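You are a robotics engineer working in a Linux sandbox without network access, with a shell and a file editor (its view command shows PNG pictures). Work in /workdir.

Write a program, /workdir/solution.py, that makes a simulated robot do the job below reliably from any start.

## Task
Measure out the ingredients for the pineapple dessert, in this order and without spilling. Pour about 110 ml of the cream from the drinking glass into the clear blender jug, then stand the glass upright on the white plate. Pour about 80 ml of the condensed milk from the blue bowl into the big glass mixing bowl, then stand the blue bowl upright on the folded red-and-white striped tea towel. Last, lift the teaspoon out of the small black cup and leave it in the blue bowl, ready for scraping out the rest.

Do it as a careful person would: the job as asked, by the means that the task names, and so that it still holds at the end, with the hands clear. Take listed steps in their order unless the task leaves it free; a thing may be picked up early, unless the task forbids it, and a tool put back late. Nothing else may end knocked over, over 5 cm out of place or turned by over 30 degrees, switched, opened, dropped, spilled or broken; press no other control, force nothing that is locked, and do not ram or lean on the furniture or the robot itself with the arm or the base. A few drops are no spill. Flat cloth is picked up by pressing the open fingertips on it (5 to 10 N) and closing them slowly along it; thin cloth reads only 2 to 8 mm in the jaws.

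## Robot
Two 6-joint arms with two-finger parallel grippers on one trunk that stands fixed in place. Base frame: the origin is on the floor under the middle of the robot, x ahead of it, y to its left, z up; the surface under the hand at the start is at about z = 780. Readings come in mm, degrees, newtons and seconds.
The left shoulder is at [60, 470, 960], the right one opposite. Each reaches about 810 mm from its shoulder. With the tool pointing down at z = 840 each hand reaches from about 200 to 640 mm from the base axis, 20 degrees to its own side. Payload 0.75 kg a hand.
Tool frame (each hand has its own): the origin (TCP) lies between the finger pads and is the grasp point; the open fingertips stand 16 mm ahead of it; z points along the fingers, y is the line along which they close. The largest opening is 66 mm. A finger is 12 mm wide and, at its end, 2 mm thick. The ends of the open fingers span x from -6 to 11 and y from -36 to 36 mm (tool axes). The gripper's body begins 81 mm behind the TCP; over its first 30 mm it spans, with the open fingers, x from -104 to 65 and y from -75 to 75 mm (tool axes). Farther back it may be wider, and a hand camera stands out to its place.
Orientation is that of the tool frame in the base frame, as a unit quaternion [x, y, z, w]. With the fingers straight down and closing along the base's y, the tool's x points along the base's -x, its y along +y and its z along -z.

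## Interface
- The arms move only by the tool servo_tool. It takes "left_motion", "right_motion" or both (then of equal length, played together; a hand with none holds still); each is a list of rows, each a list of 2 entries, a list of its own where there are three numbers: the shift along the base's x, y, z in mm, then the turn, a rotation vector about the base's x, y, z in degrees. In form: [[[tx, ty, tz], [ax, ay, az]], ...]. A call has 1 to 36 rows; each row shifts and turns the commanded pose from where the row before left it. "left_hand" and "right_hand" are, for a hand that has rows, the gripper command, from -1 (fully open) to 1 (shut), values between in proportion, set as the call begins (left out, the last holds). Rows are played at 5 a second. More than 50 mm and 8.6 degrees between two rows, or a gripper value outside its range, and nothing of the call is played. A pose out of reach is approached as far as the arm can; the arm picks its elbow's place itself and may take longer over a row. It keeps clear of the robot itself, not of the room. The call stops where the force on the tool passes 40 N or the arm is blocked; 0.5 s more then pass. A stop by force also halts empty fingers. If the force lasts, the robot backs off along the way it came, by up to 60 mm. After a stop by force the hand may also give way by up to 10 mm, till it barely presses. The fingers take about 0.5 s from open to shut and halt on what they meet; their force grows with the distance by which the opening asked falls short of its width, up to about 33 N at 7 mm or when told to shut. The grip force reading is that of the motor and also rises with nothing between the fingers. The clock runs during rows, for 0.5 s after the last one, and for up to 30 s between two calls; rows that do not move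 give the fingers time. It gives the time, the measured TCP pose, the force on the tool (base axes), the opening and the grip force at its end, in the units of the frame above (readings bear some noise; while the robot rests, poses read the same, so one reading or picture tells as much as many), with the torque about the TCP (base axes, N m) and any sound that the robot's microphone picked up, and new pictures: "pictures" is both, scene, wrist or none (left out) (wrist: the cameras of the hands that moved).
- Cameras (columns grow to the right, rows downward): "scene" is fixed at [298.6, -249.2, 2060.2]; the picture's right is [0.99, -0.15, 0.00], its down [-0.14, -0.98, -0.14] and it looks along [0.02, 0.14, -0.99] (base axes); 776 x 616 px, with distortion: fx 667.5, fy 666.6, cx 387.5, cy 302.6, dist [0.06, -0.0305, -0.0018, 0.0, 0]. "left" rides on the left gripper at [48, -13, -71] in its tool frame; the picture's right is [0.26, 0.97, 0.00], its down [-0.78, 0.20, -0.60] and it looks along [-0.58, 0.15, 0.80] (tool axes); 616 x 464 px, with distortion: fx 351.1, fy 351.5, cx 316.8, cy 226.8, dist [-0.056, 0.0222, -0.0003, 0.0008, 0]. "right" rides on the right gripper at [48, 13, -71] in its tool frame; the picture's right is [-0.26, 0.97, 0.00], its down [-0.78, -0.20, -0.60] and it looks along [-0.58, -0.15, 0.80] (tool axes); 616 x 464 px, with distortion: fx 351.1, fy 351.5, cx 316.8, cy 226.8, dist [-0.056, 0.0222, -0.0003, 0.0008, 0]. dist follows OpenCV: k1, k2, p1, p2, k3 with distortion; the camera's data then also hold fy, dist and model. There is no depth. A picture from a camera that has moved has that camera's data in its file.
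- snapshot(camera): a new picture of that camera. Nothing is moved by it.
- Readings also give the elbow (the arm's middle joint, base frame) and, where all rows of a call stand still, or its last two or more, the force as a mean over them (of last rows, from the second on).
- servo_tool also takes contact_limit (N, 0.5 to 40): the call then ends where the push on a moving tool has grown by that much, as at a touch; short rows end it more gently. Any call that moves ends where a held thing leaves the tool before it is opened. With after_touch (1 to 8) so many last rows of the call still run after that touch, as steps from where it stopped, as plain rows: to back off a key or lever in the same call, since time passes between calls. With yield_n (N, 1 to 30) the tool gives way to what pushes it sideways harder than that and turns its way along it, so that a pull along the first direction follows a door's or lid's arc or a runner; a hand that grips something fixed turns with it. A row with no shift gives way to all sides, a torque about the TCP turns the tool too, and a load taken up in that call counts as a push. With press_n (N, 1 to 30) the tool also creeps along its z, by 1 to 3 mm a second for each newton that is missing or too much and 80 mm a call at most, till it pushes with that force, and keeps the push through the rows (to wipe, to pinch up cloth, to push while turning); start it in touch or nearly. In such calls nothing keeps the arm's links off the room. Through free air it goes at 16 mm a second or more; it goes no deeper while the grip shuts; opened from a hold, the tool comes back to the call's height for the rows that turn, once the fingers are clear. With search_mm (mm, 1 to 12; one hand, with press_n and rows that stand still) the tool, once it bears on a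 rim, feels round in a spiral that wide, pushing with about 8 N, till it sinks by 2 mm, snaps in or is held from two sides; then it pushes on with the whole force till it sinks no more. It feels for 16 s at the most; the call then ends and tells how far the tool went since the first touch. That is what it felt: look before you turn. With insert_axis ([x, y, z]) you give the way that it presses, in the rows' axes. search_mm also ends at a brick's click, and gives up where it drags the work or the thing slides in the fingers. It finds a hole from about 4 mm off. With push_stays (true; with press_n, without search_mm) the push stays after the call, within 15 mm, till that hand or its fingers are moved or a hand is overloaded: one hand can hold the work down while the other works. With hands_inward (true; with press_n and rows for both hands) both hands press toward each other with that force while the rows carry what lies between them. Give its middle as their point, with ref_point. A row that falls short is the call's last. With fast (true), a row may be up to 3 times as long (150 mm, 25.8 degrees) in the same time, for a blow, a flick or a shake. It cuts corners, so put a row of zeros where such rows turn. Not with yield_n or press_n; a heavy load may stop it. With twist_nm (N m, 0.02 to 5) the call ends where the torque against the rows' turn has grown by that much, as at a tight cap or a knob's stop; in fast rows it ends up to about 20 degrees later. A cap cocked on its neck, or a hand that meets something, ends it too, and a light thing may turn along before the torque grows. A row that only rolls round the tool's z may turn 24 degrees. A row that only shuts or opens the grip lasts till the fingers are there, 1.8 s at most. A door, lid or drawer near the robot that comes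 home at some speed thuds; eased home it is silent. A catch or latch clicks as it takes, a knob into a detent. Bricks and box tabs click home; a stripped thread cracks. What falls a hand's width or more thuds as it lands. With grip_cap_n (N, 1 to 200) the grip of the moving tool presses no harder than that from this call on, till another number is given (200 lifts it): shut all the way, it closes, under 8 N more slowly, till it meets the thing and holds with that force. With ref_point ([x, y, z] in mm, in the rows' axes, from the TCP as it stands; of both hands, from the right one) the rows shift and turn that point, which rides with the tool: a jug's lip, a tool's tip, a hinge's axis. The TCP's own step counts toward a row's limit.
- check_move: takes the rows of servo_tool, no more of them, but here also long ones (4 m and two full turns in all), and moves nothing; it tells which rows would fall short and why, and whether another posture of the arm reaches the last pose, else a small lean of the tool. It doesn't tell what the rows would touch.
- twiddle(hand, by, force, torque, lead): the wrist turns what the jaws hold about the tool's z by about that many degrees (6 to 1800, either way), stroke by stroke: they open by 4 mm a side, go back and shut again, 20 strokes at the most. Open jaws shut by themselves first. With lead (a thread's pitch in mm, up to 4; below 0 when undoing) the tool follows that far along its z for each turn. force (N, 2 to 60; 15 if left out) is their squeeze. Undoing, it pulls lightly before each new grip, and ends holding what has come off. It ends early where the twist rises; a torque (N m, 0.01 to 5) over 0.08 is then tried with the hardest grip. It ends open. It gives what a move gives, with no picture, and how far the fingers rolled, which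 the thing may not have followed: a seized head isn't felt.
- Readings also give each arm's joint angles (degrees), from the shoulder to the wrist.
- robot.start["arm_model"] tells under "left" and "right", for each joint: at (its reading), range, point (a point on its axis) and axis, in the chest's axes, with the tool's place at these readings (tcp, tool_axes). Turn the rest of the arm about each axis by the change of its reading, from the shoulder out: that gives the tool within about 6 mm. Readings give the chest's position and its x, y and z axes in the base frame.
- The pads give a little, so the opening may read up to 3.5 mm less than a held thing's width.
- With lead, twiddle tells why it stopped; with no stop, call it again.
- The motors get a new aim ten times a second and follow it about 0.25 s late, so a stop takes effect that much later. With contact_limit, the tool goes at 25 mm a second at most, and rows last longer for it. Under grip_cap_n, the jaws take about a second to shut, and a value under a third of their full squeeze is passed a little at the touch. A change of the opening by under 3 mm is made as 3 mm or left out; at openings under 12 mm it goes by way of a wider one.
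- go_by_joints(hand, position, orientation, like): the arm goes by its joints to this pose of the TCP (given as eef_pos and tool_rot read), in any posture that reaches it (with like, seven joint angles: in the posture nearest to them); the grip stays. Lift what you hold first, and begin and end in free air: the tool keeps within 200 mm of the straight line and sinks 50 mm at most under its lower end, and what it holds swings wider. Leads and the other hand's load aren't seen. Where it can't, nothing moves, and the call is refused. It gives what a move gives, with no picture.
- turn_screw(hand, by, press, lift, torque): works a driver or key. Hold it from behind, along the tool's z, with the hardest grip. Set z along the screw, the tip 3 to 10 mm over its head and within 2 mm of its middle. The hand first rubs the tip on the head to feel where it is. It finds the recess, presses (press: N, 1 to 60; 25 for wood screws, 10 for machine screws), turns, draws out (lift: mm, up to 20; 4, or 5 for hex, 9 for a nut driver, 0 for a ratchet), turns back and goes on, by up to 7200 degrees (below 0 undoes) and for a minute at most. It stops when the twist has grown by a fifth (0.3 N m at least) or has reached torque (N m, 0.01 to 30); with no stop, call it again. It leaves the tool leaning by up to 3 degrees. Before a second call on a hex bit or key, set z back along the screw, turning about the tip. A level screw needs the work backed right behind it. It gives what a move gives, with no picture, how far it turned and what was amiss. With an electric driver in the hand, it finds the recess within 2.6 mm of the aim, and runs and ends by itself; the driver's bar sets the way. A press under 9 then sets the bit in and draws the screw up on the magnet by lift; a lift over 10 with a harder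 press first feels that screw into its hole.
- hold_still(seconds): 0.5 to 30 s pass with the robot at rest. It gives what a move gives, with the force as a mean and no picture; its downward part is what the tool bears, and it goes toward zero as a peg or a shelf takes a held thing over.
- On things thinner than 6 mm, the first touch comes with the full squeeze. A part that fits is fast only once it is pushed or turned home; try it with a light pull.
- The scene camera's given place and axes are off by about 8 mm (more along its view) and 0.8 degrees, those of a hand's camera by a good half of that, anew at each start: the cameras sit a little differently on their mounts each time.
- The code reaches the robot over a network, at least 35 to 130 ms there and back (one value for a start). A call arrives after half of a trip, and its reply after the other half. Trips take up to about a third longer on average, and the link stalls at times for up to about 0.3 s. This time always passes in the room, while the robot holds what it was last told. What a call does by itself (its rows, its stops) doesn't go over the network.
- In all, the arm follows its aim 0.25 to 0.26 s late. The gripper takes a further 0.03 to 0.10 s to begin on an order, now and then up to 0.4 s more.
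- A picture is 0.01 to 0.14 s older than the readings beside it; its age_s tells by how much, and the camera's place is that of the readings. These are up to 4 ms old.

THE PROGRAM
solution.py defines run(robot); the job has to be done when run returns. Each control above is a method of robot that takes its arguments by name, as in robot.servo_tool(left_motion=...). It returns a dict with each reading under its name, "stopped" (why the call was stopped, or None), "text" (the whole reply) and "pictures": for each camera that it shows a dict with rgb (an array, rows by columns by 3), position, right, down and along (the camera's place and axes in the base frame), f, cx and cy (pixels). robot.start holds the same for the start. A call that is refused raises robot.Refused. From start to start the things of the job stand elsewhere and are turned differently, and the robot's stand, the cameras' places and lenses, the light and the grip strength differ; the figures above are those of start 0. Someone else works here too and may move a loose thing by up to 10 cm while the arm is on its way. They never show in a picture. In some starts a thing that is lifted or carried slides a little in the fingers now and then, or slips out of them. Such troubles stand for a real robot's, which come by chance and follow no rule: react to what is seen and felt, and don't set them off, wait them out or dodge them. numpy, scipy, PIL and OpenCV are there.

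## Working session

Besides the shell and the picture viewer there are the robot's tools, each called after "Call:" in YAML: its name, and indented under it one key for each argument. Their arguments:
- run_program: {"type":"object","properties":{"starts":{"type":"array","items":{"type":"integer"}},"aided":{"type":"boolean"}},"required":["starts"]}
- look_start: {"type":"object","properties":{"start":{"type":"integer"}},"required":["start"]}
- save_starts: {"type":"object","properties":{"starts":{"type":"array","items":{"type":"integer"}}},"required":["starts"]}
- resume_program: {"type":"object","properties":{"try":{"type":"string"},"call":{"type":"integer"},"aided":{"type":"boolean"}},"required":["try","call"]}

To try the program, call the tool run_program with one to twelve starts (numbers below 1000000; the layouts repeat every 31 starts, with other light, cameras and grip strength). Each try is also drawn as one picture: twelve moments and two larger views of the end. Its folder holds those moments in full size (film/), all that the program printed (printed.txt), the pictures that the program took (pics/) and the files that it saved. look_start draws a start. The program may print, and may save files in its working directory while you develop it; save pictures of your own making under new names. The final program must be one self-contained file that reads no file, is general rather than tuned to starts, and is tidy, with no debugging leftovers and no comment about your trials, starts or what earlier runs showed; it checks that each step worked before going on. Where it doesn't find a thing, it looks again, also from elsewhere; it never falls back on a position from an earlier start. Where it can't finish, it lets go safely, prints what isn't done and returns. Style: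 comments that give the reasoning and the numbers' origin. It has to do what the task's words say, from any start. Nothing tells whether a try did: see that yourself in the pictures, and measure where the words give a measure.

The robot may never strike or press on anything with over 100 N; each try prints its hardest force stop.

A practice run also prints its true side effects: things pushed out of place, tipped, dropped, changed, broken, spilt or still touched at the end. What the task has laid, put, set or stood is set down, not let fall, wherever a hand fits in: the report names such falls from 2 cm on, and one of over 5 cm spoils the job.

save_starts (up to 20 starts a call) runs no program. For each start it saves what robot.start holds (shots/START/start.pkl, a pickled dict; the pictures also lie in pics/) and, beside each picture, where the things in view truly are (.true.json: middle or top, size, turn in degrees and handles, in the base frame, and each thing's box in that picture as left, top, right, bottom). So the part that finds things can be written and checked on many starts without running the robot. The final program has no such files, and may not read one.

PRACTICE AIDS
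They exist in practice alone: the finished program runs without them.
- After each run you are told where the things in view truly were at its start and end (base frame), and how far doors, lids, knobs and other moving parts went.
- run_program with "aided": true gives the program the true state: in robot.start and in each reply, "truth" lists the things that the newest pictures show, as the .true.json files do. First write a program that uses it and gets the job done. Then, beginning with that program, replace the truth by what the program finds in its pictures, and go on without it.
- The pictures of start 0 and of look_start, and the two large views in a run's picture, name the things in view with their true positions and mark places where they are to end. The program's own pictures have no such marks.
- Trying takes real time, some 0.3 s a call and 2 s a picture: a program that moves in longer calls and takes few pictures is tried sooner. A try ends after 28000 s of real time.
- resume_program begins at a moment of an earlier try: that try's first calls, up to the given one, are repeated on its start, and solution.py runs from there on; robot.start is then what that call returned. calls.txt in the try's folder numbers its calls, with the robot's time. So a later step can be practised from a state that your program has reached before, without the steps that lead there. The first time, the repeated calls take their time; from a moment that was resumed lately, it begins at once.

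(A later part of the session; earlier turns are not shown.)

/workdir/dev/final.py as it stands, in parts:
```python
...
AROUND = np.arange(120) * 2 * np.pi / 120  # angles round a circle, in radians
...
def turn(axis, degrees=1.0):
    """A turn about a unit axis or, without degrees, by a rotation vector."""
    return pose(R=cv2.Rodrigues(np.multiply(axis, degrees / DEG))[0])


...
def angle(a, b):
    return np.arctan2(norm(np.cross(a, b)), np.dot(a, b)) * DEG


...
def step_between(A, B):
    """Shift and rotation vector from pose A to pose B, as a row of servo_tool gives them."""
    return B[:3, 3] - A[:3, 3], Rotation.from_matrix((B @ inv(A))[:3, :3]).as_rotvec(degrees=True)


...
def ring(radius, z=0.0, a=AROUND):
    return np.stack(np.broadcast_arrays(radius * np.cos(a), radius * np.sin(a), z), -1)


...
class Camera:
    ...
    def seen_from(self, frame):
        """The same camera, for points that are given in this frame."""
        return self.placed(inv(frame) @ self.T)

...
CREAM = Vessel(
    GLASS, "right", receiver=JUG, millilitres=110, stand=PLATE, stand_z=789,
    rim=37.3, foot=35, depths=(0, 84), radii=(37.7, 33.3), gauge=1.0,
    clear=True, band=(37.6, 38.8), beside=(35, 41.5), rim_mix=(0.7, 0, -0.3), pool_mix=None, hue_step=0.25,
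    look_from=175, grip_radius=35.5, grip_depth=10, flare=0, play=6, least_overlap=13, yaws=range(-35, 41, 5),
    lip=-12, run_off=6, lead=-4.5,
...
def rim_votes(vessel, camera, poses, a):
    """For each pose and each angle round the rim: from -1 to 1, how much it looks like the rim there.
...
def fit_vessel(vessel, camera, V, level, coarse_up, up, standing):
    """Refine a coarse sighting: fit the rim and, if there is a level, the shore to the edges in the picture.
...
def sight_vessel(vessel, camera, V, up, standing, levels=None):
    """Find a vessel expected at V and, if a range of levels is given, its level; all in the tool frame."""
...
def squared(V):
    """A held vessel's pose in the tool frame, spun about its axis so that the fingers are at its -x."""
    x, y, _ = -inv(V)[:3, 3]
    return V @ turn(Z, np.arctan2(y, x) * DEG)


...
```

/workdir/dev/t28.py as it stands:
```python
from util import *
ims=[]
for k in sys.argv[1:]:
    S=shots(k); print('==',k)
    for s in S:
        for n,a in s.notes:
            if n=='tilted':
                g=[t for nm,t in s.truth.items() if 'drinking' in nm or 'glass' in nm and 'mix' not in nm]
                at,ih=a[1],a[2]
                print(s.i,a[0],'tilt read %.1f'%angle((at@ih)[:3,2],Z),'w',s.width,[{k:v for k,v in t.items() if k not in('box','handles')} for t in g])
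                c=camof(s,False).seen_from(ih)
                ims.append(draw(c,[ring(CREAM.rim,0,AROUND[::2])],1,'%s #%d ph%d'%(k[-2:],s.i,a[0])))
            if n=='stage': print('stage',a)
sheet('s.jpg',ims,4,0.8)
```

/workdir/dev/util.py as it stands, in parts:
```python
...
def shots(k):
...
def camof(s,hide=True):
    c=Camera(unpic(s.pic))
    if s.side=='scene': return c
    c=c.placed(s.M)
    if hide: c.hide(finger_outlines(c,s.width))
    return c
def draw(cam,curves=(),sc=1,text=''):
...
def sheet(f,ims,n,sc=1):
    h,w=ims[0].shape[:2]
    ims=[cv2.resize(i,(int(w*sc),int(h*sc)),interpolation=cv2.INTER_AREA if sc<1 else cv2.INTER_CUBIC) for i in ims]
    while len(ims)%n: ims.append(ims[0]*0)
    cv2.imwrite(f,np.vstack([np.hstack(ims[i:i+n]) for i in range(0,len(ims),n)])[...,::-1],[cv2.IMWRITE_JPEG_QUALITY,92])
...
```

```bash
cd /workdir/dev; python3 t28.py 025_start70 025_start72 | cut -c1-200
```

```text
== 025_start70
51 -1 tilt read 36.6 w 6.1 [{'name': 'drinking glass', 'centre': [372.0, -103.0, 1080.0], 'size': [79.0, 79.0, 92.0], 'yaw': 7.0, 'tilt': 35, 'foot_top_z': [1011.0, 1148.0]}]
55 0 tilt read 65.7 w 5.8 [{'name': 'drinking glass', 'centre': [367.0, -101.0, 1079.0], 'size': [79.0, 79.0, 92.0], 'yaw': 23.0, 'tilt': 62, 'foot_top_z': [1009.0, 1148.0]}]
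57 1 tilt read 65.9 w 5.8 [{'name': 'drinking glass', 'centre': [369.0, -101.0, 1078.0], 'size': [79.0, 79.0, 92.0], 'yaw': 23.0, 'tilt': 61, 'foot_top_z': [1008.0, 1148.0]}]
59 2 tilt read 66.0 w 5.8 [{'name': 'drinking glass', 'centre': [370.0, -101.0, 1077.0], 'size': [79.0, 79.0, 92.0], 'yaw': 22.0, 'tilt': 60, 'foot_top_z': [1007.0, 1147.0]}]
stage [np.float64(66.01148004367118), 'poured', np.float64(80.98385431857581), 'short', np.float64(29.01614568142419), 'lead', np.float64(-6.936373535581168)]
73 -1 tilt read 50.8 w 5.4 [{'name': 'drinking glass', 'centre': [371.0, -102.0, 1080.0], 'size': [79.0, 79.0, 92.0], 'yaw': 13.0, 'tilt': 48, 'foot_top_z': [1010.0, 1151.0]}]
76 0 tilt read 70.3 w 5.3 [{'name': 'drinking glass', 'centre': [372.0, -103.0, 1072.0], 'size': [79.0, 79.0, 92.0], 'yaw': 26.0, 'tilt': 63, 'foot_top_z': [1003.0, 1142.0]}]
78 1 tilt read 70.5 w 5.3 [{'name': 'drinking glass', 'centre': [372.0, -103.0, 1072.0], 'size': [79.0, 79.0, 92.0], 'yaw': 25.0, 'tilt': 63, 'foot_top_z': [1002.0, 1141.0]}]
80 2 tilt read 70.6 w 5.3 [{'name': 'drinking glass', 'centre': [373.0, -103.0, 1071.0], 'size': [79.0, 79.0, 92.0], 'yaw': 25.0, 'tilt': 63, 'foot_top_z': [1002.0, 1141.0]}]
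stage [np.float64(70.61347337184247), 'poured', np.float64(6.241783409260819), 'short', np.float64(22.774362272163373), 'lead', np.float64(-10.366328905302083)]
99 -1 tilt read 52.3 w 4.8 [{'name': 'drinking glass', 'centre': [370.0, -105.0, 1081.0], 'size': [79.0, 79.0, 92.0], 'yaw': 15.0, 'tilt': 50, 'foot_top_z': [1010.0, 1152.0]}]
102 0 tilt read 73.6 w 4.8 [{'name': 'drinking glass', 'centre': [375.0, -102.0, 1066.0], 'size': [79.0, 79.0, 92.0], 'yaw': 29.0, 'tilt': 65, 'foot_top_z': [997.0, 1135.0]}]
104 1 tilt read 73.7 w 4.8 [{'name': 'drinking glass', 'centre': [376.0, -102.0, 1066.0], 'size': [79.0, 79.0, 92.0], 'yaw': 29.0, 'tilt': 65, 'foot_top_z': [996.0, 1135.0]}]
106 2 tilt read 73.8 w 4.8 [{'name': 'drinking glass', 'centre': [376.0, -102.0, 1065.0], 'size': [79.0, 79.0, 92.0], 'yaw': 29.0, 'tilt': 65, 'foot_top_z': [996.0, 1134.0]}]
stage [np.float64(73.81405335679456), 'poured', np.float64(2.9909161751233455), 'short', np.float64(19.783446097040027), 'lead', np.float64(-12.995423115498198)]
129 -1 tilt read 53.1 w 3.9 [{'name': 'drinking glass', 'centre': [376.0, -101.0, 1077.0], 'size': [79.0, 79.0, 92.0], 'yaw': 17.0, 'tilt': 46, 'foot_top_z': [1006.0, 1149.0]}]
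132 0 tilt read 74.0 w 3.7 [{'name': 'drinking glass', 'centre': [375.0, -104.0, 1073.0], 'size': [79.0, 79.0, 92.0], 'yaw': 31.0, 'tilt': 67, 'foot_top_z': [1004.0, 1142.0]}]
134 1 tilt read 74.2 w 3.7 [{'name': 'drinking glass', 'centre': [375.0, -104.0, 1072.0], 'size': [79.0, 79.0, 92.0], 'yaw': 31.0, 'tilt': 67, 'foot_top_z': [1003.0, 1141.0]}]
136 2 tilt read 74.4 w 3.7 [{'name': 'drinking glass', 'centre': [375.0, -104.0, 1071.0], 'size': [79.0, 79.0, 92.0], 'yaw': 31.0, 'tilt': 67, 'foot_top_z': [1002.0, 1140.0]}]
stage [np.float64(74.36124014071355), 'poured', np.float64(11.730934447826073), 'short', np.float64(8.052511649213955), 'lead', np.float64(-11.222703505751)]
159 -1 tilt read 55.3 w 3.6 [{'name': 'drinking glass', 'centre': [373.0, -103.0, 1074.0], 'size': [79.0, 79.0, 92.0], 'yaw': 18.0, 'tilt': 51, 'foot_top_z': [1003.0, 1146.0]}]
162 0 tilt read 74.9 w 3.6 [{'name': 'drinking glass', 'centre': [370.0, -103.0, 1073.0], 'size': [79.0, 79.0, 92.0], 'yaw': 34.0, 'tilt': 70, 'foot_top_z': [1006.0, 1140.0]}]
164 1 tilt read 74.9 w 3.6 [{'name': 'drinking glass', 'centre': [371.0, -103.0, 1072.0], 'size': [79.0, 79.0, 92.0], 'yaw': 34.0, 'tilt': 70, 'foot_top_z': [1006.0, 1139.0]}]
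166 2 tilt read 74.9 w 3.6 [{'name': 'drinking glass', 'centre': [371.0, -103.0, 1072.0], 'size': [79.0, 79.0, 92.0], 'yaw': 34.0, 'tilt': 70, 'foot_top_z': [1005.0, 1139.0]}]
stage [np.float64(74.92478318785416), 'poured', np.float64(17.847005294683214), 'short', np.float64(-9.79449364546926), 'lead', np.float64(-7.971118107965751)]
== 025_start72
50 -1 tilt read 41.6 w 5.9 [{'name': 'drinking glass', 'centre': [370.0, -57.0, 1084.0], 'size': [79.0, 79.0, 92.0], 'yaw': -17.0, 'tilt': 41, 'foot_top_z': [1022.0, 1147.0]}]
54 0 tilt read 72.0 w 5.9 [{'name': 'drinking glass', 'centre': [370.0, -55.0, 1086.0], 'size': [79.0, 79.0, 92.0], 'yaw': -8.0, 'tilt': 71, 'foot_top_z': [1031.0, 1142.0]}]
56 1 tilt read 72.3 w 5.9 [{'name': 'drinking glass', 'centre': [371.0, -55.0, 1086.0], 'size': [79.0, 79.0, 92.0], 'yaw': -8.0, 'tilt': 71, 'foot_top_z': [1030.0, 1142.0]}]
58 2 tilt read 72.3 w 5.9 [{'name': 'drinking glass', 'centre': [372.0, -55.0, 1085.0], 'size': [79.0, 79.0, 92.0], 'yaw': -8.0, 'tilt': 71, 'foot_top_z': [1030.0, 1141.0]}]
stage [np.float64(72.32772995479095), 'poured', np.float64(95.99066591538961), 'short', np.float64(14.009334084610387), 'lead', np.float64(-4.7910388415394465)]
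76 -1 tilt read 60.1 w 5.7 [{'name': 'drinking glass', 'centre': [374.0, -52.0, 1079.0], 'size': [79.0, 79.0, 92.0], 'yaw': -21.0, 'tilt': 60, 'foot_top_z': [1020.0, 1138.0]}]
80 0 tilt read 74.8 w 5.7 [{'name': 'drinking glass', 'centre': [372.0, -54.0, 1100.0], 'size': [79.0, 79.0, 92.0], 'yaw': -5.0, 'tilt': 74, 'foot_top_z': [1046.0, 1155.0]}]
82 1 tilt read 75.0 w 5.7 [{'name': 'drinking glass', 'centre': [372.0, -55.0, 1099.0], 'size': [79.0, 79.0, 92.0], 'yaw': -6.0, 'tilt': 74, 'foot_top_z': [1045.0, 1153.0]}]
84 2 tilt read 75.2 w 5.7 [{'name': 'drinking glass', 'centre': [373.0, -55.0, 1098.0], 'size': [79.0, 79.0, 92.0], 'yaw': -6.0, 'tilt': 74, 'foot_top_z': [1043.0, 1152.0]}]
stage [np.float64(75.2495862535287), 'poured', np.float64(14.307184672597131), 'short', np.float64(-0.29785058798674413), 'lead', np.float64(-4.260759705732198)]
```

```bash
cd /workdir/dev; python3 t28.py 025_start70 >/dev/null; python3 t29.py 024 2>&1| grep -v left; grep -h "stage\|before" ../runs/023_start40/printed.txt | head
```

```text
== 024_start64
  right short  110.0>  15.6 used  -4.5 lead_pre  -5.1 lead_post  -5.2  (post all [-0.1 -0.1]) overlap 25>25 w 6.2 tilt 72 
  right short   15.6>  -2.6 used  -5.1 lead_pre  -3.7 lead_post  -3.8  (post all [-0.1 -0.2]) overlap 25>24 w 5.9 tilt 75 
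== 024_start66
  right short  110.0>  15.4 used  -4.5 lead_pre  -4.2 lead_post  -4.2  (post all [ 0. -0.]) overlap 24>24 w 5.2 tilt 66 
  right short   15.4>   5.5 used  -4.2 lead_pre  -4.4 lead_post  -4.5  (post all [-0.1 -0.1]) overlap 24>24 w 5.2 tilt 68 
== 024_start67
  right short  110.0>  19.0 used  -4.5 lead_pre  -4.8 lead_post  -4.8  (post all [0.1 0. ]) overlap 22>22 w 5.7 tilt 63 
  right short   19.0>   1.9 used  -4.8 lead_pre  -4.6 lead_post  -6.3  (post all [-1.7 -1.7]) overlap 22>21 w 5.3 tilt 66 
== 024_start68
  right short  110.0>  25.7 used  -4.5 lead_pre  -6.3 lead_post  -6.5  (post all [-0.2 -0.2]) overlap 23>23 w 5.9 tilt 63 
  right short   25.7>   7.8 used  -6.3 lead_pre  -6.7 lead_post  -6.7  (post all [-0.  -0.1]) overlap 23>23 w 5.9 tilt 67 
  right short    7.8>  -2.3 used  -6.7 lead_pre  -6.1 lead_post  -6.3  (post all [-0.2 -0.2]) overlap 23>23 w 5.7 tilt 68 
== 024_start70
  right short  110.0>  35.5 used  -4.5 lead_pre  -8.3 lead_post  -8.7  (post all [-0.3 -0.3]) overlap 23>22 w 6.0 tilt 66 
  right short   35.5>  17.6 used  -8.3 lead_pre -10.5 lead_post -11.3  (post all [-0.8 -0.9]) overlap 22>22 w 5.4 tilt 72 
  right short   14.7>  -9.8 used -10.0 lead_pre  -4.7 lead_post  -4.1  (post all [0.6 0.5]) overlap 23>23 w 5.8 tilt 72 
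== 024_start72
  right short  110.0>  13.5 used  -4.5 lead_pre  -4.5 lead_post  -4.5  (post all [-0. -0.]) overlap 23>23 w 5.9 tilt 72 
  right short   13.5>   0.4 used  -4.5 lead_pre  -3.9 lead_post  -4.1  (post all [-0.2 -0.3]) overlap 23>23 w 5.5 tilt 75 
== 024_start73
  right short  110.0>  17.9 used  -4.5 lead_pre  -4.9 lead_post  -5.5  (post all [-0.5 -0.6]) overlap 22>23 w 5.9 tilt 64 
  right short   17.9>   4.4 used  -4.9 lead_pre  -4.8 lead_post  -5.2  (post all [-0.4 -0.4]) overlap 23>23 w 5.5 tilt 66 
== 024_start76
  right short  110.0>  35.6 used  -4.5 lead_pre  -8.8 lead_post  -4.4  (post all [4.4 4.3]) overlap 24>23 w 5.4 tilt 69 
  right short   35.6> -12.9 used  -8.8 lead_pre  -4.1 lead_post  -4.4  (post all [-0.3 -0.5]) overlap 23>23 w 5.1 tilt 74 
== 024_start77
  right short  110.0>  14.8 used  -4.5 lead_pre  -4.7 lead_post  -4.8  (post all [-0.1 -0. ]) overlap 22>23 w 4.3 tilt 72 
  right short   14.8>   2.9 used  -4.7 lead_pre  -4.3 lead_post  -4.2  (post all [0.1 0.8]) overlap 23>23 w 4.3 tilt 74 
== 024_start81
  right short  110.0>  39.6 used  -4.5 lead_pre -10.4 lead_post  -8.1  (post all [2.3 2.5]) overlap 23>23 w 5.4 tilt 73 
  right short   39.6> -22.0 used -10.0 lead_pre  -2.0 lead_post  -1.5  (post all [0.5 0.5]) overlap 23>22 w 4.6 tilt 79 
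== 024_start82
  right short  110.0>  54.6 used  -4.5 lead_pre -11.5 lead_post -13.1  (post all [-1.6 -1.6]) overlap 23>22 w 5.4 tilt 65 
  right short   54.6>  10.7 used -10.0 lead_pre -10.0 lead_post  -6.9  (post all [3.1 5.6]) overlap 22>22 w 3.6 tilt 72 
== 024_start83
  right short  110.0>  20.5 used  -4.5 lead_pre  -5.6 lead_post  -5.4  (post all [0.2 0.2]) overlap 24>24 w 5.4 tilt 67 
  right short   20.5>  12.0 used  -5.6 lead_pre  -7.5 lead_post  -8.2  (post all [-0.7 -0.8]) overlap 24>22 w 4.3 tilt 70 
  right short   12.0> -11.0 used  -7.5 lead_pre  -4.6 lead_post  -2.7  (post all [1.9 1.9]) overlap 22>23 w 3.6 tilt 72 
#72 stage 68.35 poured 97.45 short 12.55 lead -4.00
#95 stage 70.16 poured 10.40 short 2.15 lead -3.56
#181 stage 27.01 poured 61.24 short 18.76 lead -1.14
#192 stage 27.42 poured 13.53 short 5.22 lead -0.27
#204 stage 27.36 poured -0.82 short 6.04 lead -2.27
#218 stage 29.67 poured 11.10 short -5.06 lead -1.53
```

View /workdir/dev/s.jpg

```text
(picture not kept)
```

```bash
cd /workdir/dev; cat > t30.py <<'EOF'
from util import *
ims=[]
for k in sys.argv[1:]:
    S=shots(k); print('==',k)
    for s in S:
        for n,a in s.notes:
            if n=='tilted' and a[0] in(-1,0,2):
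                g=s.truth['drinking glass']
                at,ih=a[1],a[2]
                seen=sight_vessel(CREAM,camof(s),ih,at[2,:3],False)
                V=squared(seen.V)
                sh,rot=step_between(ih,V)
                print(s.i,'%2d'%a[0],'true',g['tilt'],'read-true %5.1f fit-true %5.1f'%(angle((at@ih)[:3,2],Z)-g['tilt'],angle((at@V)[:3,2],Z)-g['tilt']),'share %.2f'%seen.rim_share,'rot',rot,'shift',sh)
                c=camof(s,False).seen_from(V)
                ims.append(draw(c,[ring(CREAM.rim,0,AROUND[::2]),ring(33.3,-84,AROUND[::3])],1,'%s #%d ph%d'%(k[-2:],s.i,a[0])))
            if n=='stage': print('   stage lead %.1f'%a[6])
sheet('s.jpg',ims,6,0.55)
EOF
python3 t30.py 025_start81 025_start82 025_start70 025_start72
```

```text
== 025_start81
42 -1 true 37 read-true   4.4 fit-true  -1.6 share 0.72 rot [-4.1  0.4 -5.5] shift [ 2.8 -1.2 -1.7]
46  0 true 65 read-true   7.0 fit-true   1.3 share 0.52 rot [-2.2 -5.1 -5.1] shift [ 5.7 -0.5 -3.7]
50  2 true 65 read-true   7.3 fit-true  -1.1 share 0.63 rot [-5.9  1.1 -7.8] shift [ 4.2 -1.9 -2.9]
   stage lead -9.9
65 -1 true 54 read-true   1.0 fit-true  -1.1 share 0.72 rot [-1.6  0.3 -1.5] shift [ 0.6 -0.4 -0.3]
69  0 true 78 read-true   1.1 fit-true   2.4 share 0.68 rot [ 1.5 -2.7  1.2] shift [ 1.9  0.4 -3.1]
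73  2 true 78 read-true   1.4 fit-true  -1.3 share 0.79 rot [-2.1  0.6 -2.1] shift [ 1.  -0.5 -0.8]
   stage lead -0.9
== 025_start82
56 -1 true 31 read-true   5.2 fit-true   6.6 share 0.24 rot [-6.8  9.4 11.5] shift [-10.2  -0.3  -0.3]
60  0 true 60 read-true   5.2 fit-true   4.4 share 0.37 rot [ 1.2 -1.5 -3.2] shift [ 2.7 -0.9 -0.2]
64  2 true 60 read-true   5.5 fit-true   2.5 share 0.37 rot [-0.5 -4.3 -3.7] shift [ 3.8 -0.7 -1.6]
   stage lead -8.6
83 -1 true 46 read-true   3.3 fit-true  17.5 share 0.43 rot [14.1  3.7  2.1] shift [-0.8 -1.2  5.7]
87  0 true 67 read-true   4.1 fit-true   4.3 share 0.53 rot [ 1.   2.3 -2.6] shift [ 1.5 -0.7 -0.1]
91  2 true 67 read-true   4.6 fit-true   2.9 share 0.57 rot [ 0.3 -5.8 -2.6] shift [ 3.4 -0.4 -1.1]
   stage lead -8.2
== 025_start70
51 -1 true 35 read-true   1.6 fit-true  -1.4 share 0.52 rot [-1.9 -0.6 -2.7] shift [-0.1 -0.1  1.8]
55  0 true 62 read-true   3.7 fit-true   1.0 share 0.70 rot [-1.9  0.2 -2.4] shift [ 1.3 -0.5 -0.8]
59  2 true 60 read-true   6.0 fit-true   1.2 share 0.75 rot [-3.  -0.6 -4.2] shift [ 2.6 -0.8 -1.7]
   stage lead -6.9
73 -1 true 48 read-true   2.8 fit-true  -3.2 share 0.63 rot [-5.6  3.7 -4.6] shift [-0.9 -1.   3.2]
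76  0 true 63 read-true   7.3 fit-true   0.4 share 0.55 rot [-4.6 -1.  -5.8] shift [ 3.4 -1.2 -2.2]
80  2 true 63 read-true   7.6 fit-true   9.4 share 0.38 rot [ 4.  -7.5 -0.5] shift [ 6.6  1.2 -4.8]
   stage lead -10.4
99 -1 true 50 read-true   2.3 fit-true   1.5 share 0.67 rot [-0.3 -1.9 -0.5] shift [ 1.1 -0.  -1.3]
102  0 true 65 read-true   8.6 fit-true  14.3 share 0.36 rot [ 7.6 -2.2 -1.3] shift [ 2.6 -0.6  1.5]
106  2 true 65 read-true   8.8 fit-true  13.6 share 0.47 rot [ 5.7  4.6 -2.7] shift [ 2.1 -1.   1.3]
   stage lead -13.0
129 -1 true 46 read-true   7.1 fit-true   9.1 share 0.61 rot [ 2.8 -0.4 -1.2] shift [ 3.  -0.6 -4. ]
132  0 true 67 read-true   7.0 fit-true  15.3 share 0.40 rot [ 8.6  5.3 -1.5] shift [ 1.  -1.3  3.8]
136  2 true 67 read-true   7.4 fit-true  12.5 share 0.33 rot [  7.4 -16.    0.4] shift [ 3.9 -0.2  0.7]
   stage lead -11.2
159 -1 true 51 read-true   4.3 fit-true  13.8 share 0.21 rot [ 9.6 -4.5  2.2] shift [-0.9  0.4  5.4]
162  0 true 70 read-true   4.9 fit-true   2.3 share 0.82 rot [-2.2  0.5 -1.8] shift [ 1.   0.5 -0.7]
166  2 true 70 read-true   4.9 fit-true   7.6 share 0.57 rot [ 3.6 -8.3 -0. ] shift [1.9 1.1 0.7]
   stage lead -8.0
== 025_start72
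50 -1 true 41 read-true   0.6 fit-true   0.0 share 0.63 rot [-0.2 -0.3 -0.6] shift [ 0.3 -0.   0. ]
54  0 true 71 read-true   1.0 fit-true  -0.2 share 0.65 rot [-0.7 -0.2 -1.1] shift [ 0.6 -0.2 -0.2]
58  2 true 71 read-true   1.3 fit-true  -0.2 share 0.70 rot [-1.   0.  -1.5] shift [ 0.8 -0.2 -0.4]
   stage lead -4.8
76 -1 true 60 read-true   0.1 fit-true   9.5 share 0.09 rot [10.8  7.3 -3. ] shift [1.5 1.1 6.2]
80  0 true 74 read-true   0.8 fit-true  -0.2 share 0.70 rot [-0.7 -0.2 -0.8] shift [ 0.3 -0.1 -0.1]
84  2 true 74 read-true   1.2 fit-true  -0.2 share 0.73 rot [-1.  -0.1 -1.2] shift [ 0.5 -0.2 -0.2]
   stage lead -4.3
```

View /workdir/dev/s.jpg

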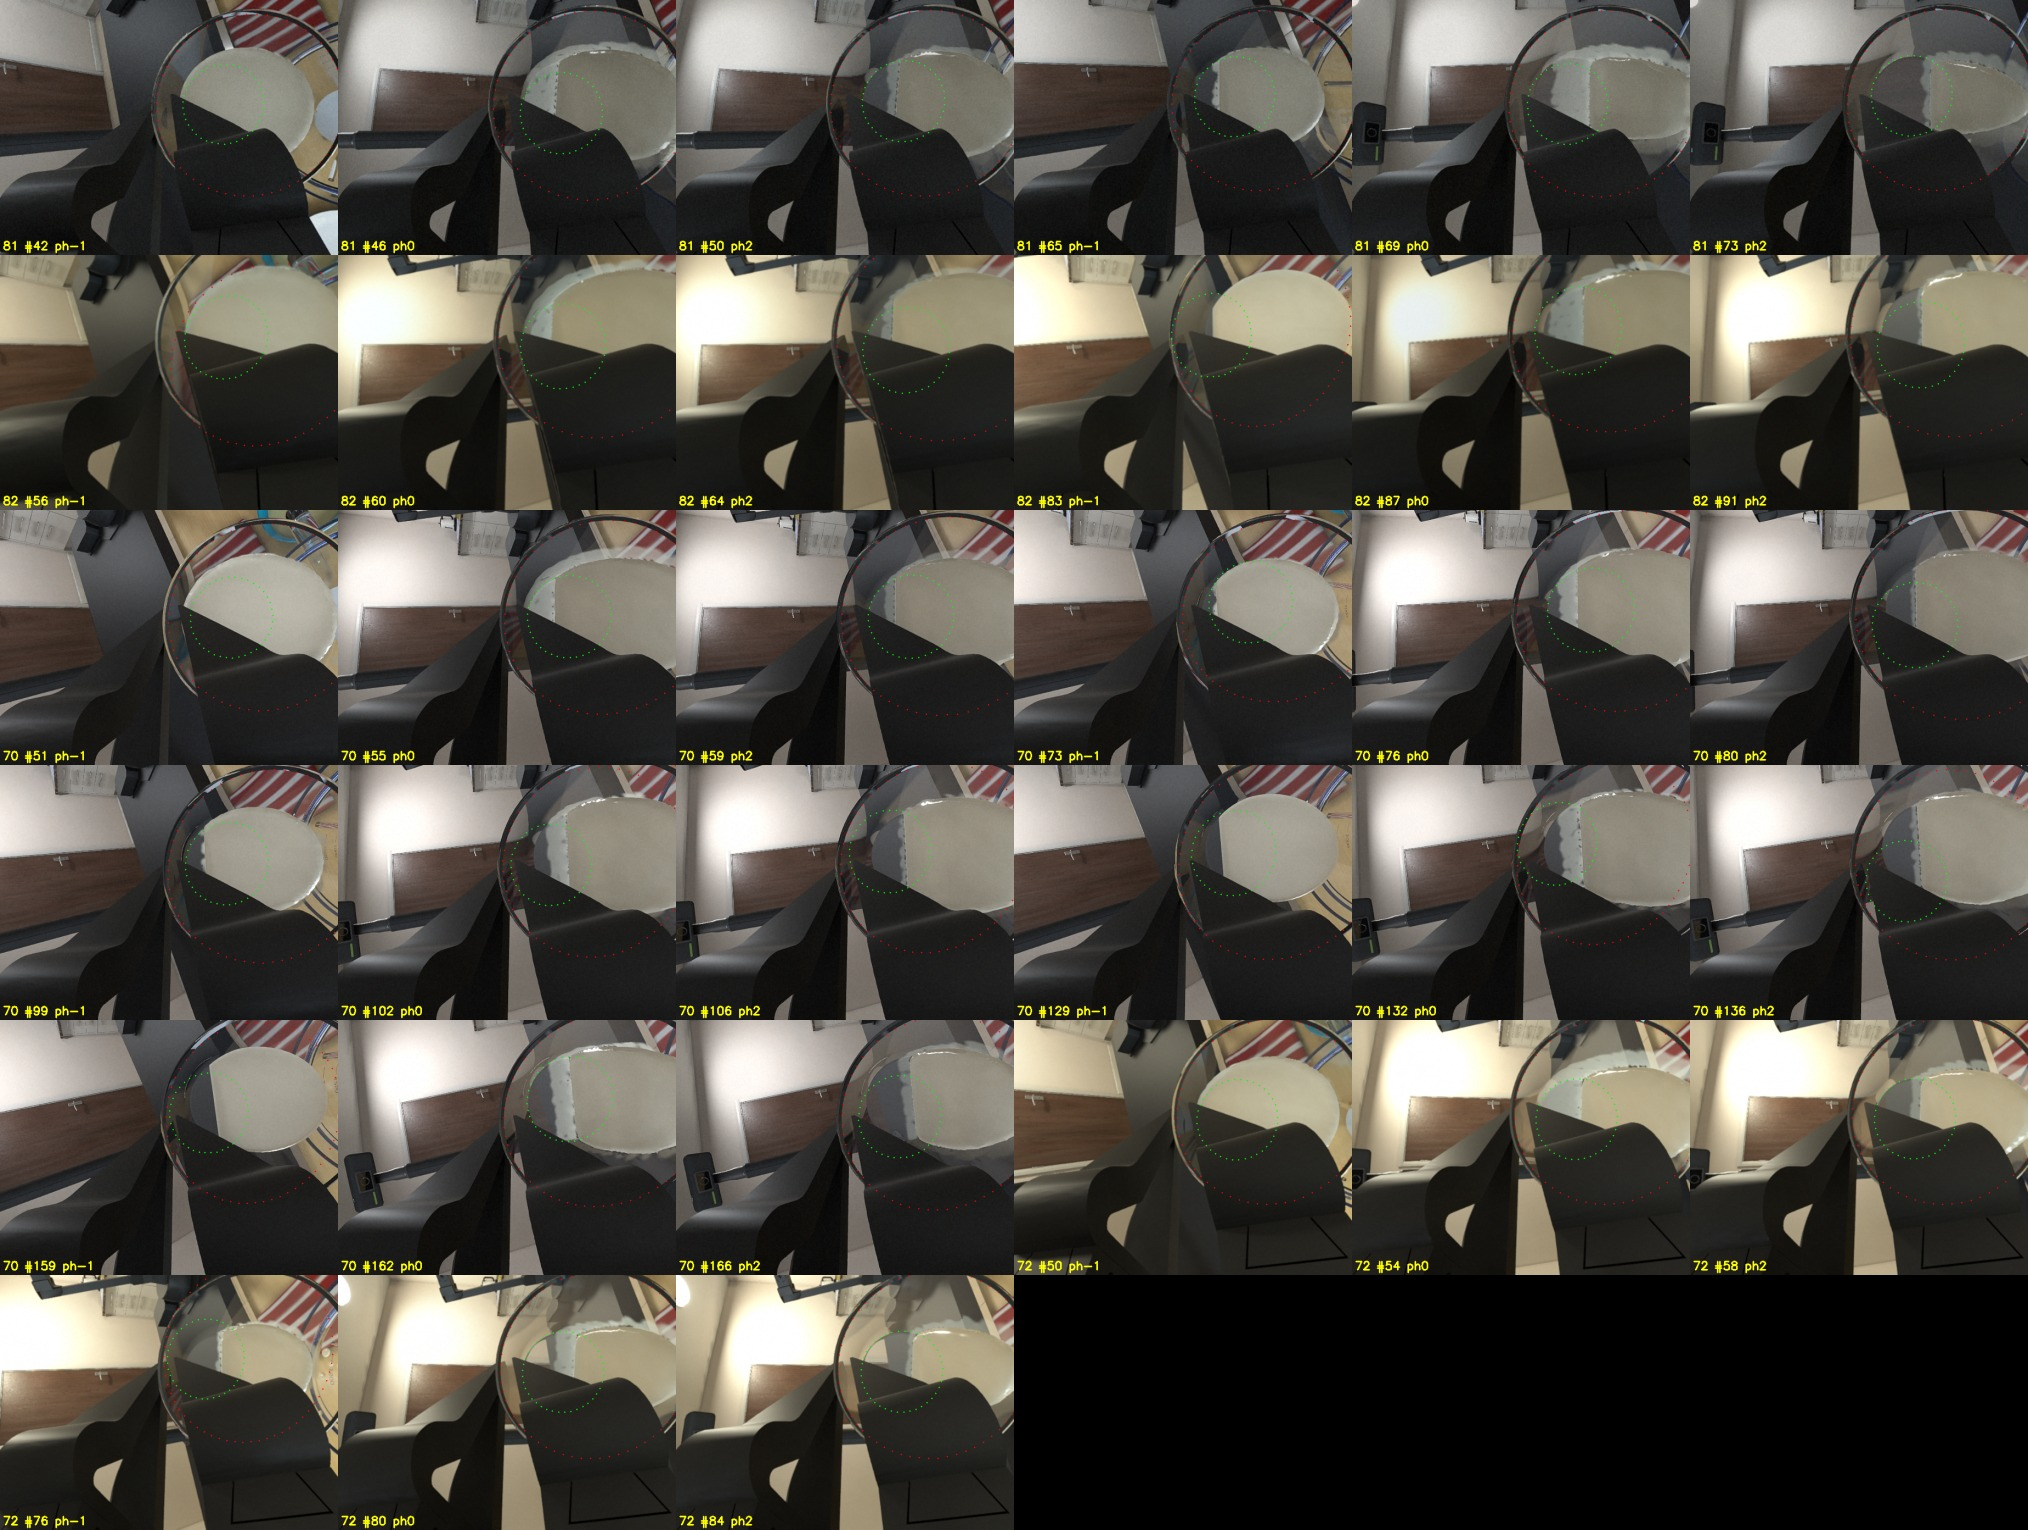

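```bash
cd /workdir/dev; cat > t31.py <<'EOF'
from util import *
import matplotlib; matplotlib.use('Agg'); import matplotlib.pyplot as plt
ims=[]; fig,ax=plt.subplots(4,1,figsize=(14,14))
A=np.arange(-14,6.1,0.25)
for j,k in enumerate(sys.argv[1:]):
    S=shots(k); print('==',k)
    for s in S:
        for n,a in s.notes:
            if n=='tilted' and a[0] in(-1,0,1,2):
                g=s.truth['drinking glass']
                at,ih=a[1],a[2]; cam=camof(s)
                poses=np.array([turn(np.array([.6,0,.8]),x)@ih for x in A])
                v=rim_votes(CREAM,cam,poses,AROUND)
                sc=np.nanmean(v,1); b=ndimage.gaussian_filter1d(sc,2).argmax(); V=poses[b]
                f=fit_vessel(CREAM,cam,V,0,at[2,:3],at[2,:3],False)
                if a[0]==0: ax[j].plot(A,sc,label=str(s.i))
                print(s.i,'%2d'%a[0],'true',g['tilt'],'read-true %5.1f fit-true %5.1f'%(angle((at@ih)[:3,2],Z)-g['tilt'],angle((at@V)[:3,2],Z)-g['tilt']),'rock %.1f score %.2f frac %.2f'%(A[b],sc[b],(v[b]>.2).sum()/np.isfinite(v[b]).sum()),'refined %5.1f share %.2f'%(angle((at@f.V)[:3,2],Z)-g['tilt'],f.rim_share))
                c=camof(s,False).seen_from(V)
                if a[0]==0: ims.append(draw(c,[ring(CREAM.rim,0,AROUND[::2]),ring(33.3,-84,AROUND[::3])],1,'%s #%d ph%d'%(k[-2:],s.i,a[0])))
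            if n=='stage': print('   stage lead %.1f'%a[6])
    ax[j].legend(); ax[j].grid()
fig.savefig('s2.jpg')
sheet('s.jpg',ims,4,0.8)
EOF
python3 t31.py 025_start81 025_start82 025_start70 025_start72 2>&1 | tail -70
```

```text
Traceback (most recent call last):
  File "/workdir/dev/t31.py", line 2, in <module>
    import matplotlib; matplotlib.use('Agg'); import matplotlib.pyplot as plt
    ^^^^^^^^^^^^^^^^^
ModuleNotFoundError: No module named 'matplotlib'
```

```bash
cd /workdir/dev; sed -i '/matplotlib/d; s/; fig,ax=.*//; /ax\[j\]/d; /fig.savefig/d' t31.py; python3 t31.py 025_start81 025_start82 025_start70 025_start72 2>&1 | tail -70
```

```text
== 025_start81
42 -1 true 37 read-true   4.4 fit-true  -1.6 rock -6.8 score 0.76 frac 0.86 refined  -1.6 share 0.77
46  0 true 65 read-true   7.0 fit-true  -1.2 rock -9.2 score 0.57 frac 0.76 refined   1.3 share 0.53
48  1 true 65 read-true   7.2 fit-true  -1.1 rock -9.2 score 0.55 frac 0.76 refined   1.7 share 0.50
50  2 true 65 read-true   7.3 fit-true  -1.2 rock -9.5 score 0.62 frac 0.76 refined   1.4 share 0.52
   stage lead -9.9
65 -1 true 54 read-true   1.0 fit-true  -0.8 rock -2.0 score 0.77 frac 0.90 refined  -0.9 share 0.76
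69  0 true 78 read-true   1.1 fit-true  -1.1 rock -2.5 score 0.70 frac 0.82 refined  -1.2 share 0.76
71  1 true 78 read-true   1.2 fit-true  -1.2 rock -2.8 score 0.76 frac 0.83 refined  -1.3 share 0.80
73  2 true 78 read-true   1.4 fit-true  -1.5 rock -3.2 score 0.84 frac 0.92 refined  -1.3 share 0.85
   stage lead -0.9
== 025_start82
56 -1 true 31 read-true   5.2 fit-true  -1.6 rock -7.8 score 0.49 frac 0.62 refined  -1.6 share 0.50
60  0 true 60 read-true   5.2 fit-true  -2.0 rock -8.2 score 0.49 frac 0.71 refined  -2.0 share 0.40
62  1 true 60 read-true   5.3 fit-true  -1.9 rock -8.2 score 0.50 frac 0.71 refined  -1.3 share 0.40
64  2 true 60 read-true   5.5 fit-true  -1.7 rock -8.2 score 0.51 frac 0.71 refined  -1.7 share 0.40
   stage lead -8.6
83 -1 true 46 read-true   3.3 fit-true  -1.2 rock -5.2 score 0.65 frac 0.77 refined  -1.4 share 0.50
87  0 true 67 read-true   4.1 fit-true  -1.1 rock -6.0 score 0.79 frac 0.87 refined  -1.2 share 0.60
89  1 true 67 read-true   4.3 fit-true  -0.8 rock -6.0 score 0.79 frac 0.87 refined  -1.2 share 0.60
91  2 true 67 read-true   4.6 fit-true  -0.8 rock -6.2 score 0.80 frac 0.87 refined  -0.8 share 0.60
   stage lead -8.2
== 025_start70
51 -1 true 35 read-true   1.6 fit-true   0.5 rock -1.2 score 0.39 frac 0.67 refined   1.1 share 0.48
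55  0 true 62 read-true   3.7 fit-true   0.6 rock -3.5 score 0.64 frac 0.84 refined   1.0 share 0.74
57  1 true 61 read-true   4.9 fit-true   1.1 rock -4.2 score 0.72 frac 0.86 refined   1.2 share 0.77
59  2 true 60 read-true   6.0 fit-true   2.8 rock -3.5 score 0.71 frac 0.88 refined   1.2 share 0.73
   stage lead -6.9
73 -1 true 48 read-true   2.8 fit-true   1.2 rock -1.8 score 0.60 frac 0.80 refined  -1.8 share 0.65
76  0 true 63 read-true   7.3 fit-true   0.6 rock -7.5 score 0.63 frac 0.83 refined   1.0 share 0.59
78  1 true 63 read-true   7.5 fit-true   0.6 rock -7.8 score 0.57 frac 0.73 refined   1.1 share 0.59
80  2 true 63 read-true   7.6 fit-true   0.7 rock -7.8 score 0.56 frac 0.78 refined   1.1 share 0.51
   stage lead -10.4
99 -1 true 50 read-true   2.3 fit-true   1.0 rock -1.5 score 0.67 frac 0.81 refined   0.8 share 0.69
102  0 true 65 read-true   8.6 fit-true   1.0 rock -8.8 score 0.69 frac 0.81 refined   0.4 share 0.69
104  1 true 65 read-true   8.7 fit-true   0.8 rock -9.0 score 0.66 frac 0.81 refined   0.9 share 0.71
106  2 true 65 read-true   8.8 fit-true   1.0 rock -9.0 score 0.67 frac 0.81 refined   0.9 share 0.63
   stage lead -13.0
129 -1 true 46 read-true   7.1 fit-true   2.0 rock -6.0 score 0.48 frac 0.77 refined   1.7 share 0.66
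132  0 true 67 read-true   7.0 fit-true   2.1 rock -5.8 score 0.92 frac 0.97 refined   0.9 share 0.87
134  1 true 67 read-true   7.2 fit-true   2.3 rock -5.8 score 0.90 frac 0.97 refined   1.1 share 0.90
136  2 true 67 read-true   7.4 fit-true   2.5 rock -5.8 score 0.90 frac 0.97 refined   1.2 share 0.90
   stage lead -11.2
159 -1 true 51 read-true   4.3 fit-true   1.3 rock -3.5 score 0.53 frac 0.71 refined   8.4 share 0.39
162  0 true 70 read-true   4.9 fit-true   2.4 rock -3.0 score 0.93 frac 1.00 refined   2.1 share 0.82
164  1 true 70 read-true   4.9 fit-true   2.4 rock -3.0 score 0.93 frac 1.00 refined   2.0 share 0.88
166  2 true 70 read-true   4.9 fit-true   2.6 rock -2.8 score 0.89 frac 0.97 refined   1.8 share 0.90
   stage lead -8.0
== 025_start72
50 -1 true 41 read-true   0.6 fit-true  -0.1 rock -0.8 score 0.75 frac 0.80 refined  -0.0 share 0.56
54  0 true 71 read-true   1.0 fit-true  -0.8 rock -2.0 score 0.69 frac 0.79 refined  -0.3 share 0.67
56  1 true 71 read-true   1.3 fit-true  -0.8 rock -2.2 score 0.72 frac 0.80 refined  -0.3 share 0.72
58  2 true 71 read-true   1.3 fit-true  -0.7 rock -2.2 score 0.74 frac 0.83 refined  -0.4 share 0.71
   stage lead -4.8
76 -1 true 60 read-true   0.1 fit-true  -0.6 rock -0.8 score 0.34 frac 0.59 refined  -0.4 share 0.51
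80  0 true 74 read-true   0.8 fit-true  -0.3 rock -1.2 score 0.79 frac 0.88 refined  -0.1 share 0.74
82  1 true 74 read-true   1.0 fit-true  -0.3 rock -1.5 score 0.79 frac 0.88 refined  -0.1 share 0.77
84  2 true 74 read-true   1.2 fit-true  -0.3 rock -1.8 score 0.79 frac 0.88 refined  -0.0 share 0.77
   stage lead -4.3
```

```bash
cd /workdir/dev; python3 t29.py 024 2>&1| grep -v right; grep -h "stage" ../runs/023_*/printed.txt | awk '$3<50'; grep -n "spoon\|Trying" ../runs/024_start76/printed.txt | head -40
```

```text
== 024_start64
   left short   80.0>  42.6 used  -3.0 lead_pre  -3.5 lead_post  -3.4  (post all [0.1]) overlap 21>20 w 4.3 tilt 27 
   left short   42.6>  24.8 used  -3.5 lead_pre  -4.5 lead_post  -4.4  (post all [0.1]) overlap 20>20 w 4.0 tilt 30 
   left short   24.8>  -8.9 used  -4.5 lead_pre  -3.2 lead_post  -2.8  (post all [0.4]) overlap 20>19 w 4.0 tilt 32 
== 024_start66
   left short   80.0>  22.0 used  -3.0 lead_pre  -1.7 lead_post  -1.3  (post all [0.4]) overlap 22>21 w 4.9 tilt 27 
   left short   22.0>  -3.8 used  -1.7 lead_pre  -0.5 lead_post  -0.4  (post all [0.2]) overlap 21>22 w 4.9 tilt 29 
== 024_start67
   left short   80.0>  26.4 used  -3.0 lead_pre  -2.0 lead_post  -1.6  (post all [0.4]) overlap 22>22 w 5.0 tilt 27 
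   left short   26.4>  18.0 used  -2.0 lead_pre  -2.4 lead_post  -2.6  (post all [-0.1]) overlap 22>22 w 4.6 tilt 28 
   left short   18.0>   6.9 used  -2.4 lead_pre  -2.3 lead_post  -2.2  (post all [0.1]) overlap 22>22 w 4.6 tilt 29 
   left short    6.9>  -3.4 used  -2.3 lead_pre  -2.2 lead_post  -2.3  (post all [-0.1]) overlap 22>22 w 4.5 tilt 30 
== 024_start68
   left short   80.0>  39.1 used  -3.0 lead_pre  -3.0 lead_post  -2.8  (post all [0.2]) overlap 22>22 w 5.0 tilt 27 
   left short   39.1>  21.2 used  -3.0 lead_pre  -4.0 lead_post  -3.8  (post all [0.2]) overlap 22>22 w 5.0 tilt 30 
   left short   21.2>   4.6 used  -4.0 lead_pre  -4.1 lead_post  -4.0  (post all [0.1]) overlap 22>22 w 5.0 tilt 31 
   left short    4.6> -14.4 used  -4.1 lead_pre  -2.7 lead_post  -2.5  (post all [0.2]) overlap 22>22 w 4.9 tilt 32 
== 024_start70
   left short   80.0>  48.8 used  -3.0 lead_pre  -4.1 lead_post  -4.1  (post all [0.1]) overlap 21>21 w 4.4 tilt 27 
   left short   48.8>  19.7 used  -4.1 lead_pre  -4.9 lead_post  -4.8  (post all [0.1]) overlap 21>21 w 4.4 tilt 31 
   left short   19.7>   3.9 used  -4.9 lead_pre  -5.0 lead_post  -5.0  (post all [0.]) overlap 21>21 w 4.2 tilt 32 
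== 024_start72
   left short   80.0>  17.7 used  -3.0 lead_pre  -1.2 lead_post  -1.0  (post all [0.2]) overlap 22>22 w 4.8 tilt 27 
   left short   17.7>   5.8 used  -1.2 lead_pre  -0.5 lead_post  -0.4  (post all [0.1]) overlap 22>22 w 4.8 tilt 28 
   left short    5.8>   5.9 used  -0.5 lead_pre  -0.5 lead_post  -0.4  (post all [0.1]) overlap 22>22 w 4.8 tilt 28 
   left short    5.9>  -2.0 used  -1.3 lead_pre  -0.8 lead_post  -0.6  (post all [0.2]) overlap 22>22 w 4.6 tilt 29 
== 024_start73
   left short   80.0>  32.6 used  -3.0 lead_pre  -2.6 lead_post  -2.3  (post all [0.3]) overlap 23>22 w 5.1 tilt 27 
   left short   32.6>   3.2 used  -2.6 lead_pre  -1.5 lead_post  -1.2  (post all [0.2]) overlap 22>22 w 5.1 tilt 29 
== 024_start76
   left short   80.0>  45.5 used  -3.0 lead_pre  -4.0 lead_post  -3.1  (post all [0.8]) overlap 23>22 w 4.8 tilt 27 
   left short   45.5>  17.4 used  -4.0 lead_pre  -4.3 lead_post  -3.3  (post all [1.]) overlap 22>22 w 4.4 tilt 30 
   left short   17.4>   2.2 used  -4.3 lead_pre  -4.1 lead_post  -3.2  (post all [0.8]) overlap 22>22 w 4.4 tilt 31 
== 024_start77
   left short   80.0>  27.7 used  -3.0 lead_pre  -1.9 lead_post  -1.8  (post all [0.1]) overlap 22>22 w 5.0 tilt 27 
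   left short   27.7>   6.3 used  -1.9 lead_pre  -1.5 lead_post  -1.4  (post all [0.]) overlap 22>22 w 5.0 tilt 29 
   left short    6.3>   0.8 used  -1.5 lead_pre  -1.2 lead_post  -1.2  (post all [0.1]) overlap 22>22 w 5.0 tilt 29 
== 024_start81
   left short   80.0>  15.1 used  -3.0 lead_pre  -0.9 lead_post  -0.6  (post all [0.3]) overlap 22>22 w 5.0 tilt 27 
   left short   15.1>   9.7 used  -0.9 lead_pre  -0.5 lead_post  -0.5  (post all [0.]) overlap 22>22 w 5.0 tilt 27 
   left short    9.7>   1.9 used  -0.5 lead_pre  -0.5 lead_post  -0.4  (post all [0.1]) overlap 22>22 w 5.0 tilt 28 
== 024_start82
   left short   80.0>  40.3 used  -3.0 lead_pre  -3.0 lead_post  -2.9  (post all [0.1]) overlap 21>21 w 4.3 tilt 27 
   left short   40.3>  19.1 used  -3.0 lead_pre  -3.8 lead_post  -3.7  (post all [0.1]) overlap 21>21 w 4.3 tilt 30 
   left short   19.1>  -2.6 used  -3.8 lead_pre  -3.1 lead_post  -3.0  (post all [0.1]) overlap 21>21 w 4.3 tilt 31 
== 024_start83
   left short   80.0>  19.2 used  -3.0 lead_pre  -1.1 lead_post  -0.8  (post all [0.2]) overlap 22>21 w 4.7 tilt 27 
   left short   19.2>   3.7 used  -1.1 lead_pre  -0.3 lead_post  -0.3  (post all [0.]) overlap 21>22 w 4.7 tilt 28 
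#181 stage 27.01 poured 61.24 short 18.76 lead -1.14
#192 stage 27.42 poured 13.53 short 5.22 lead -0.27
#204 stage 27.36 poured -0.82 short 6.04 lead -2.27
#218 stage 29.67 poured 11.10 short -5.06 lead -1.53
#271 stage 27.46 poured 42.06 short 37.58 lead -3.16
#282 stage 29.71 poured 17.78 short 19.80 lead -3.74
#293 stage 30.90 poured 22.02 short -2.22 lead -2.82
#151 stage 27.03 poured 64.75 short 15.25 lead -0.82
#162 stage 27.15 poured 11.71 short 3.54 lead 0.18
#228 stage 27.02 poured 55.06 short 24.94 lead -1.63
#239 stage 28.38 poured 17.61 short 7.33 lead -1.32
#252 stage 29.07 poured 10.01 short -2.68 lead -1.04
#160 stage 27.37 poured 39.42 short 40.58 lead -3.35
#171 stage 30.46 poured 28.34 short 12.24 lead -3.78
#183 stage 31.58 poured 21.13 short -8.90 lead -2.84
#174 stage 27.28 poured 56.56 short 23.44 lead -1.78
#185 stage 28.15 poured 13.05 short 10.39 lead -1.42
#197 stage 28.85 poured 7.70 short 2.70 lead -1.37
129:#213 spoon 0.93 [575.8 124.2 881. ] [-13.6  41.7  36.8]
130:#213 best grip the teaspoon 34.90 
131:#216 spoon 0.99 [602.8  98.7 881. ] [-13.6  41.7  36.8]
132:#218 spoon 0.76 [588.8 110.9 877.6] [-5.9 43.5 36.8]
133:Trying again: the teaspoon is no longer where it was.
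139:#225 spoon 0.93 [578.9 122.9 881. ] [-10.6  42.6  36.8]
140:#225 best grip the teaspoon 31.98 
141:#228 spoon 0.96 [598.4 101.9 881. ] [-19.2  39.4  36.8]
142:#230 spoon 0.90 [578.5 124.2 877.9] [-9.4 42.9 36.8]
143:Trying again: the teaspoon is no longer where it was.
149:#237 spoon 0.94 [577.4 127.5 881. ] [-10.6  42.6  36.8]
150:#237 best grip the teaspoon 33.68 
151:#240 spoon 0.98 [598.4 102.  881. ] [-19.2  39.4  36.8]
152:#242 spoon 0.98 [578.8 125.5 877.2] [-8.2 43.1 36.8]
153:Trying again: the teaspoon is no longer where it was.
159:#249 spoon 0.92 [579.1 123.9 881. ] [-10.6  42.6  36.8]
160:#249 best grip the teaspoon 31.98 
161:#252 spoon 1.00 [598.6 101.4 881. ] [-19.2  39.4  36.8]
162:#254 spoon 0.85 [579.9 121.8 878.1] [-10.7  42.6  36.8]
163:Trying again: the teaspoon is no longer where it was.
169:#261 spoon 0.94 [579.1 123.7 881. ] [-10.6  42.6  36.8]
170:#261 best grip the teaspoon 31.98 
171:#264 spoon 0.99 [601.6  98.2 881. ] [-16.4  40.7  36.8]
172:#266 spoon 0.57 [590.6  96.4 878.3] [-6.6 43.4 36.8]
173:#269 spoon 0.84 [576.5 118.6 874.5] [-12.   42.2  36.8]
174:Trying again: the teaspoon is no longer where it was.
180:#277 spoon 0.92 [579.  123.8 881. ] [-10.6  42.6  36.8]
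181:#277 best grip the teaspoon 31.98 
182:#280 spoon 1.00 [598.5 101.3 881. ] [-19.2  39.4  36.8]
183:#282 spoon 0.95 [578.  124.8 877.4] [-9.4 42.9 36.8]
184:Trying again: the teaspoon is no longer where it was.
190:#290 spoon 0.94 [579.  123.7 881. ] [-10.6  42.6  36.8]
191:#290 best grip the teaspoon 31.98 
192:#293 spoon 0.97 [601.5  98.2 881. ] [-16.4  40.7  36.8]
193:#295 spoon 0.81 [583.2 113.7 880.4] [-9.8 42.8 36.8]
194:Trying again: the teaspoon is no longer where it was.
200:#302 spoon 0.93 [575.9 124.6 881. ] [-13.6  41.7  36.8]
201:#302 best grip the teaspoon 34.93 
202:#305 spoon 1.00 [599.9 102.1 881. ] [-16.4  40.7  36.8]
203:#307 spoon 0.84 [581.3 124.  877.9] [-5.2 43.6 36.8]
```

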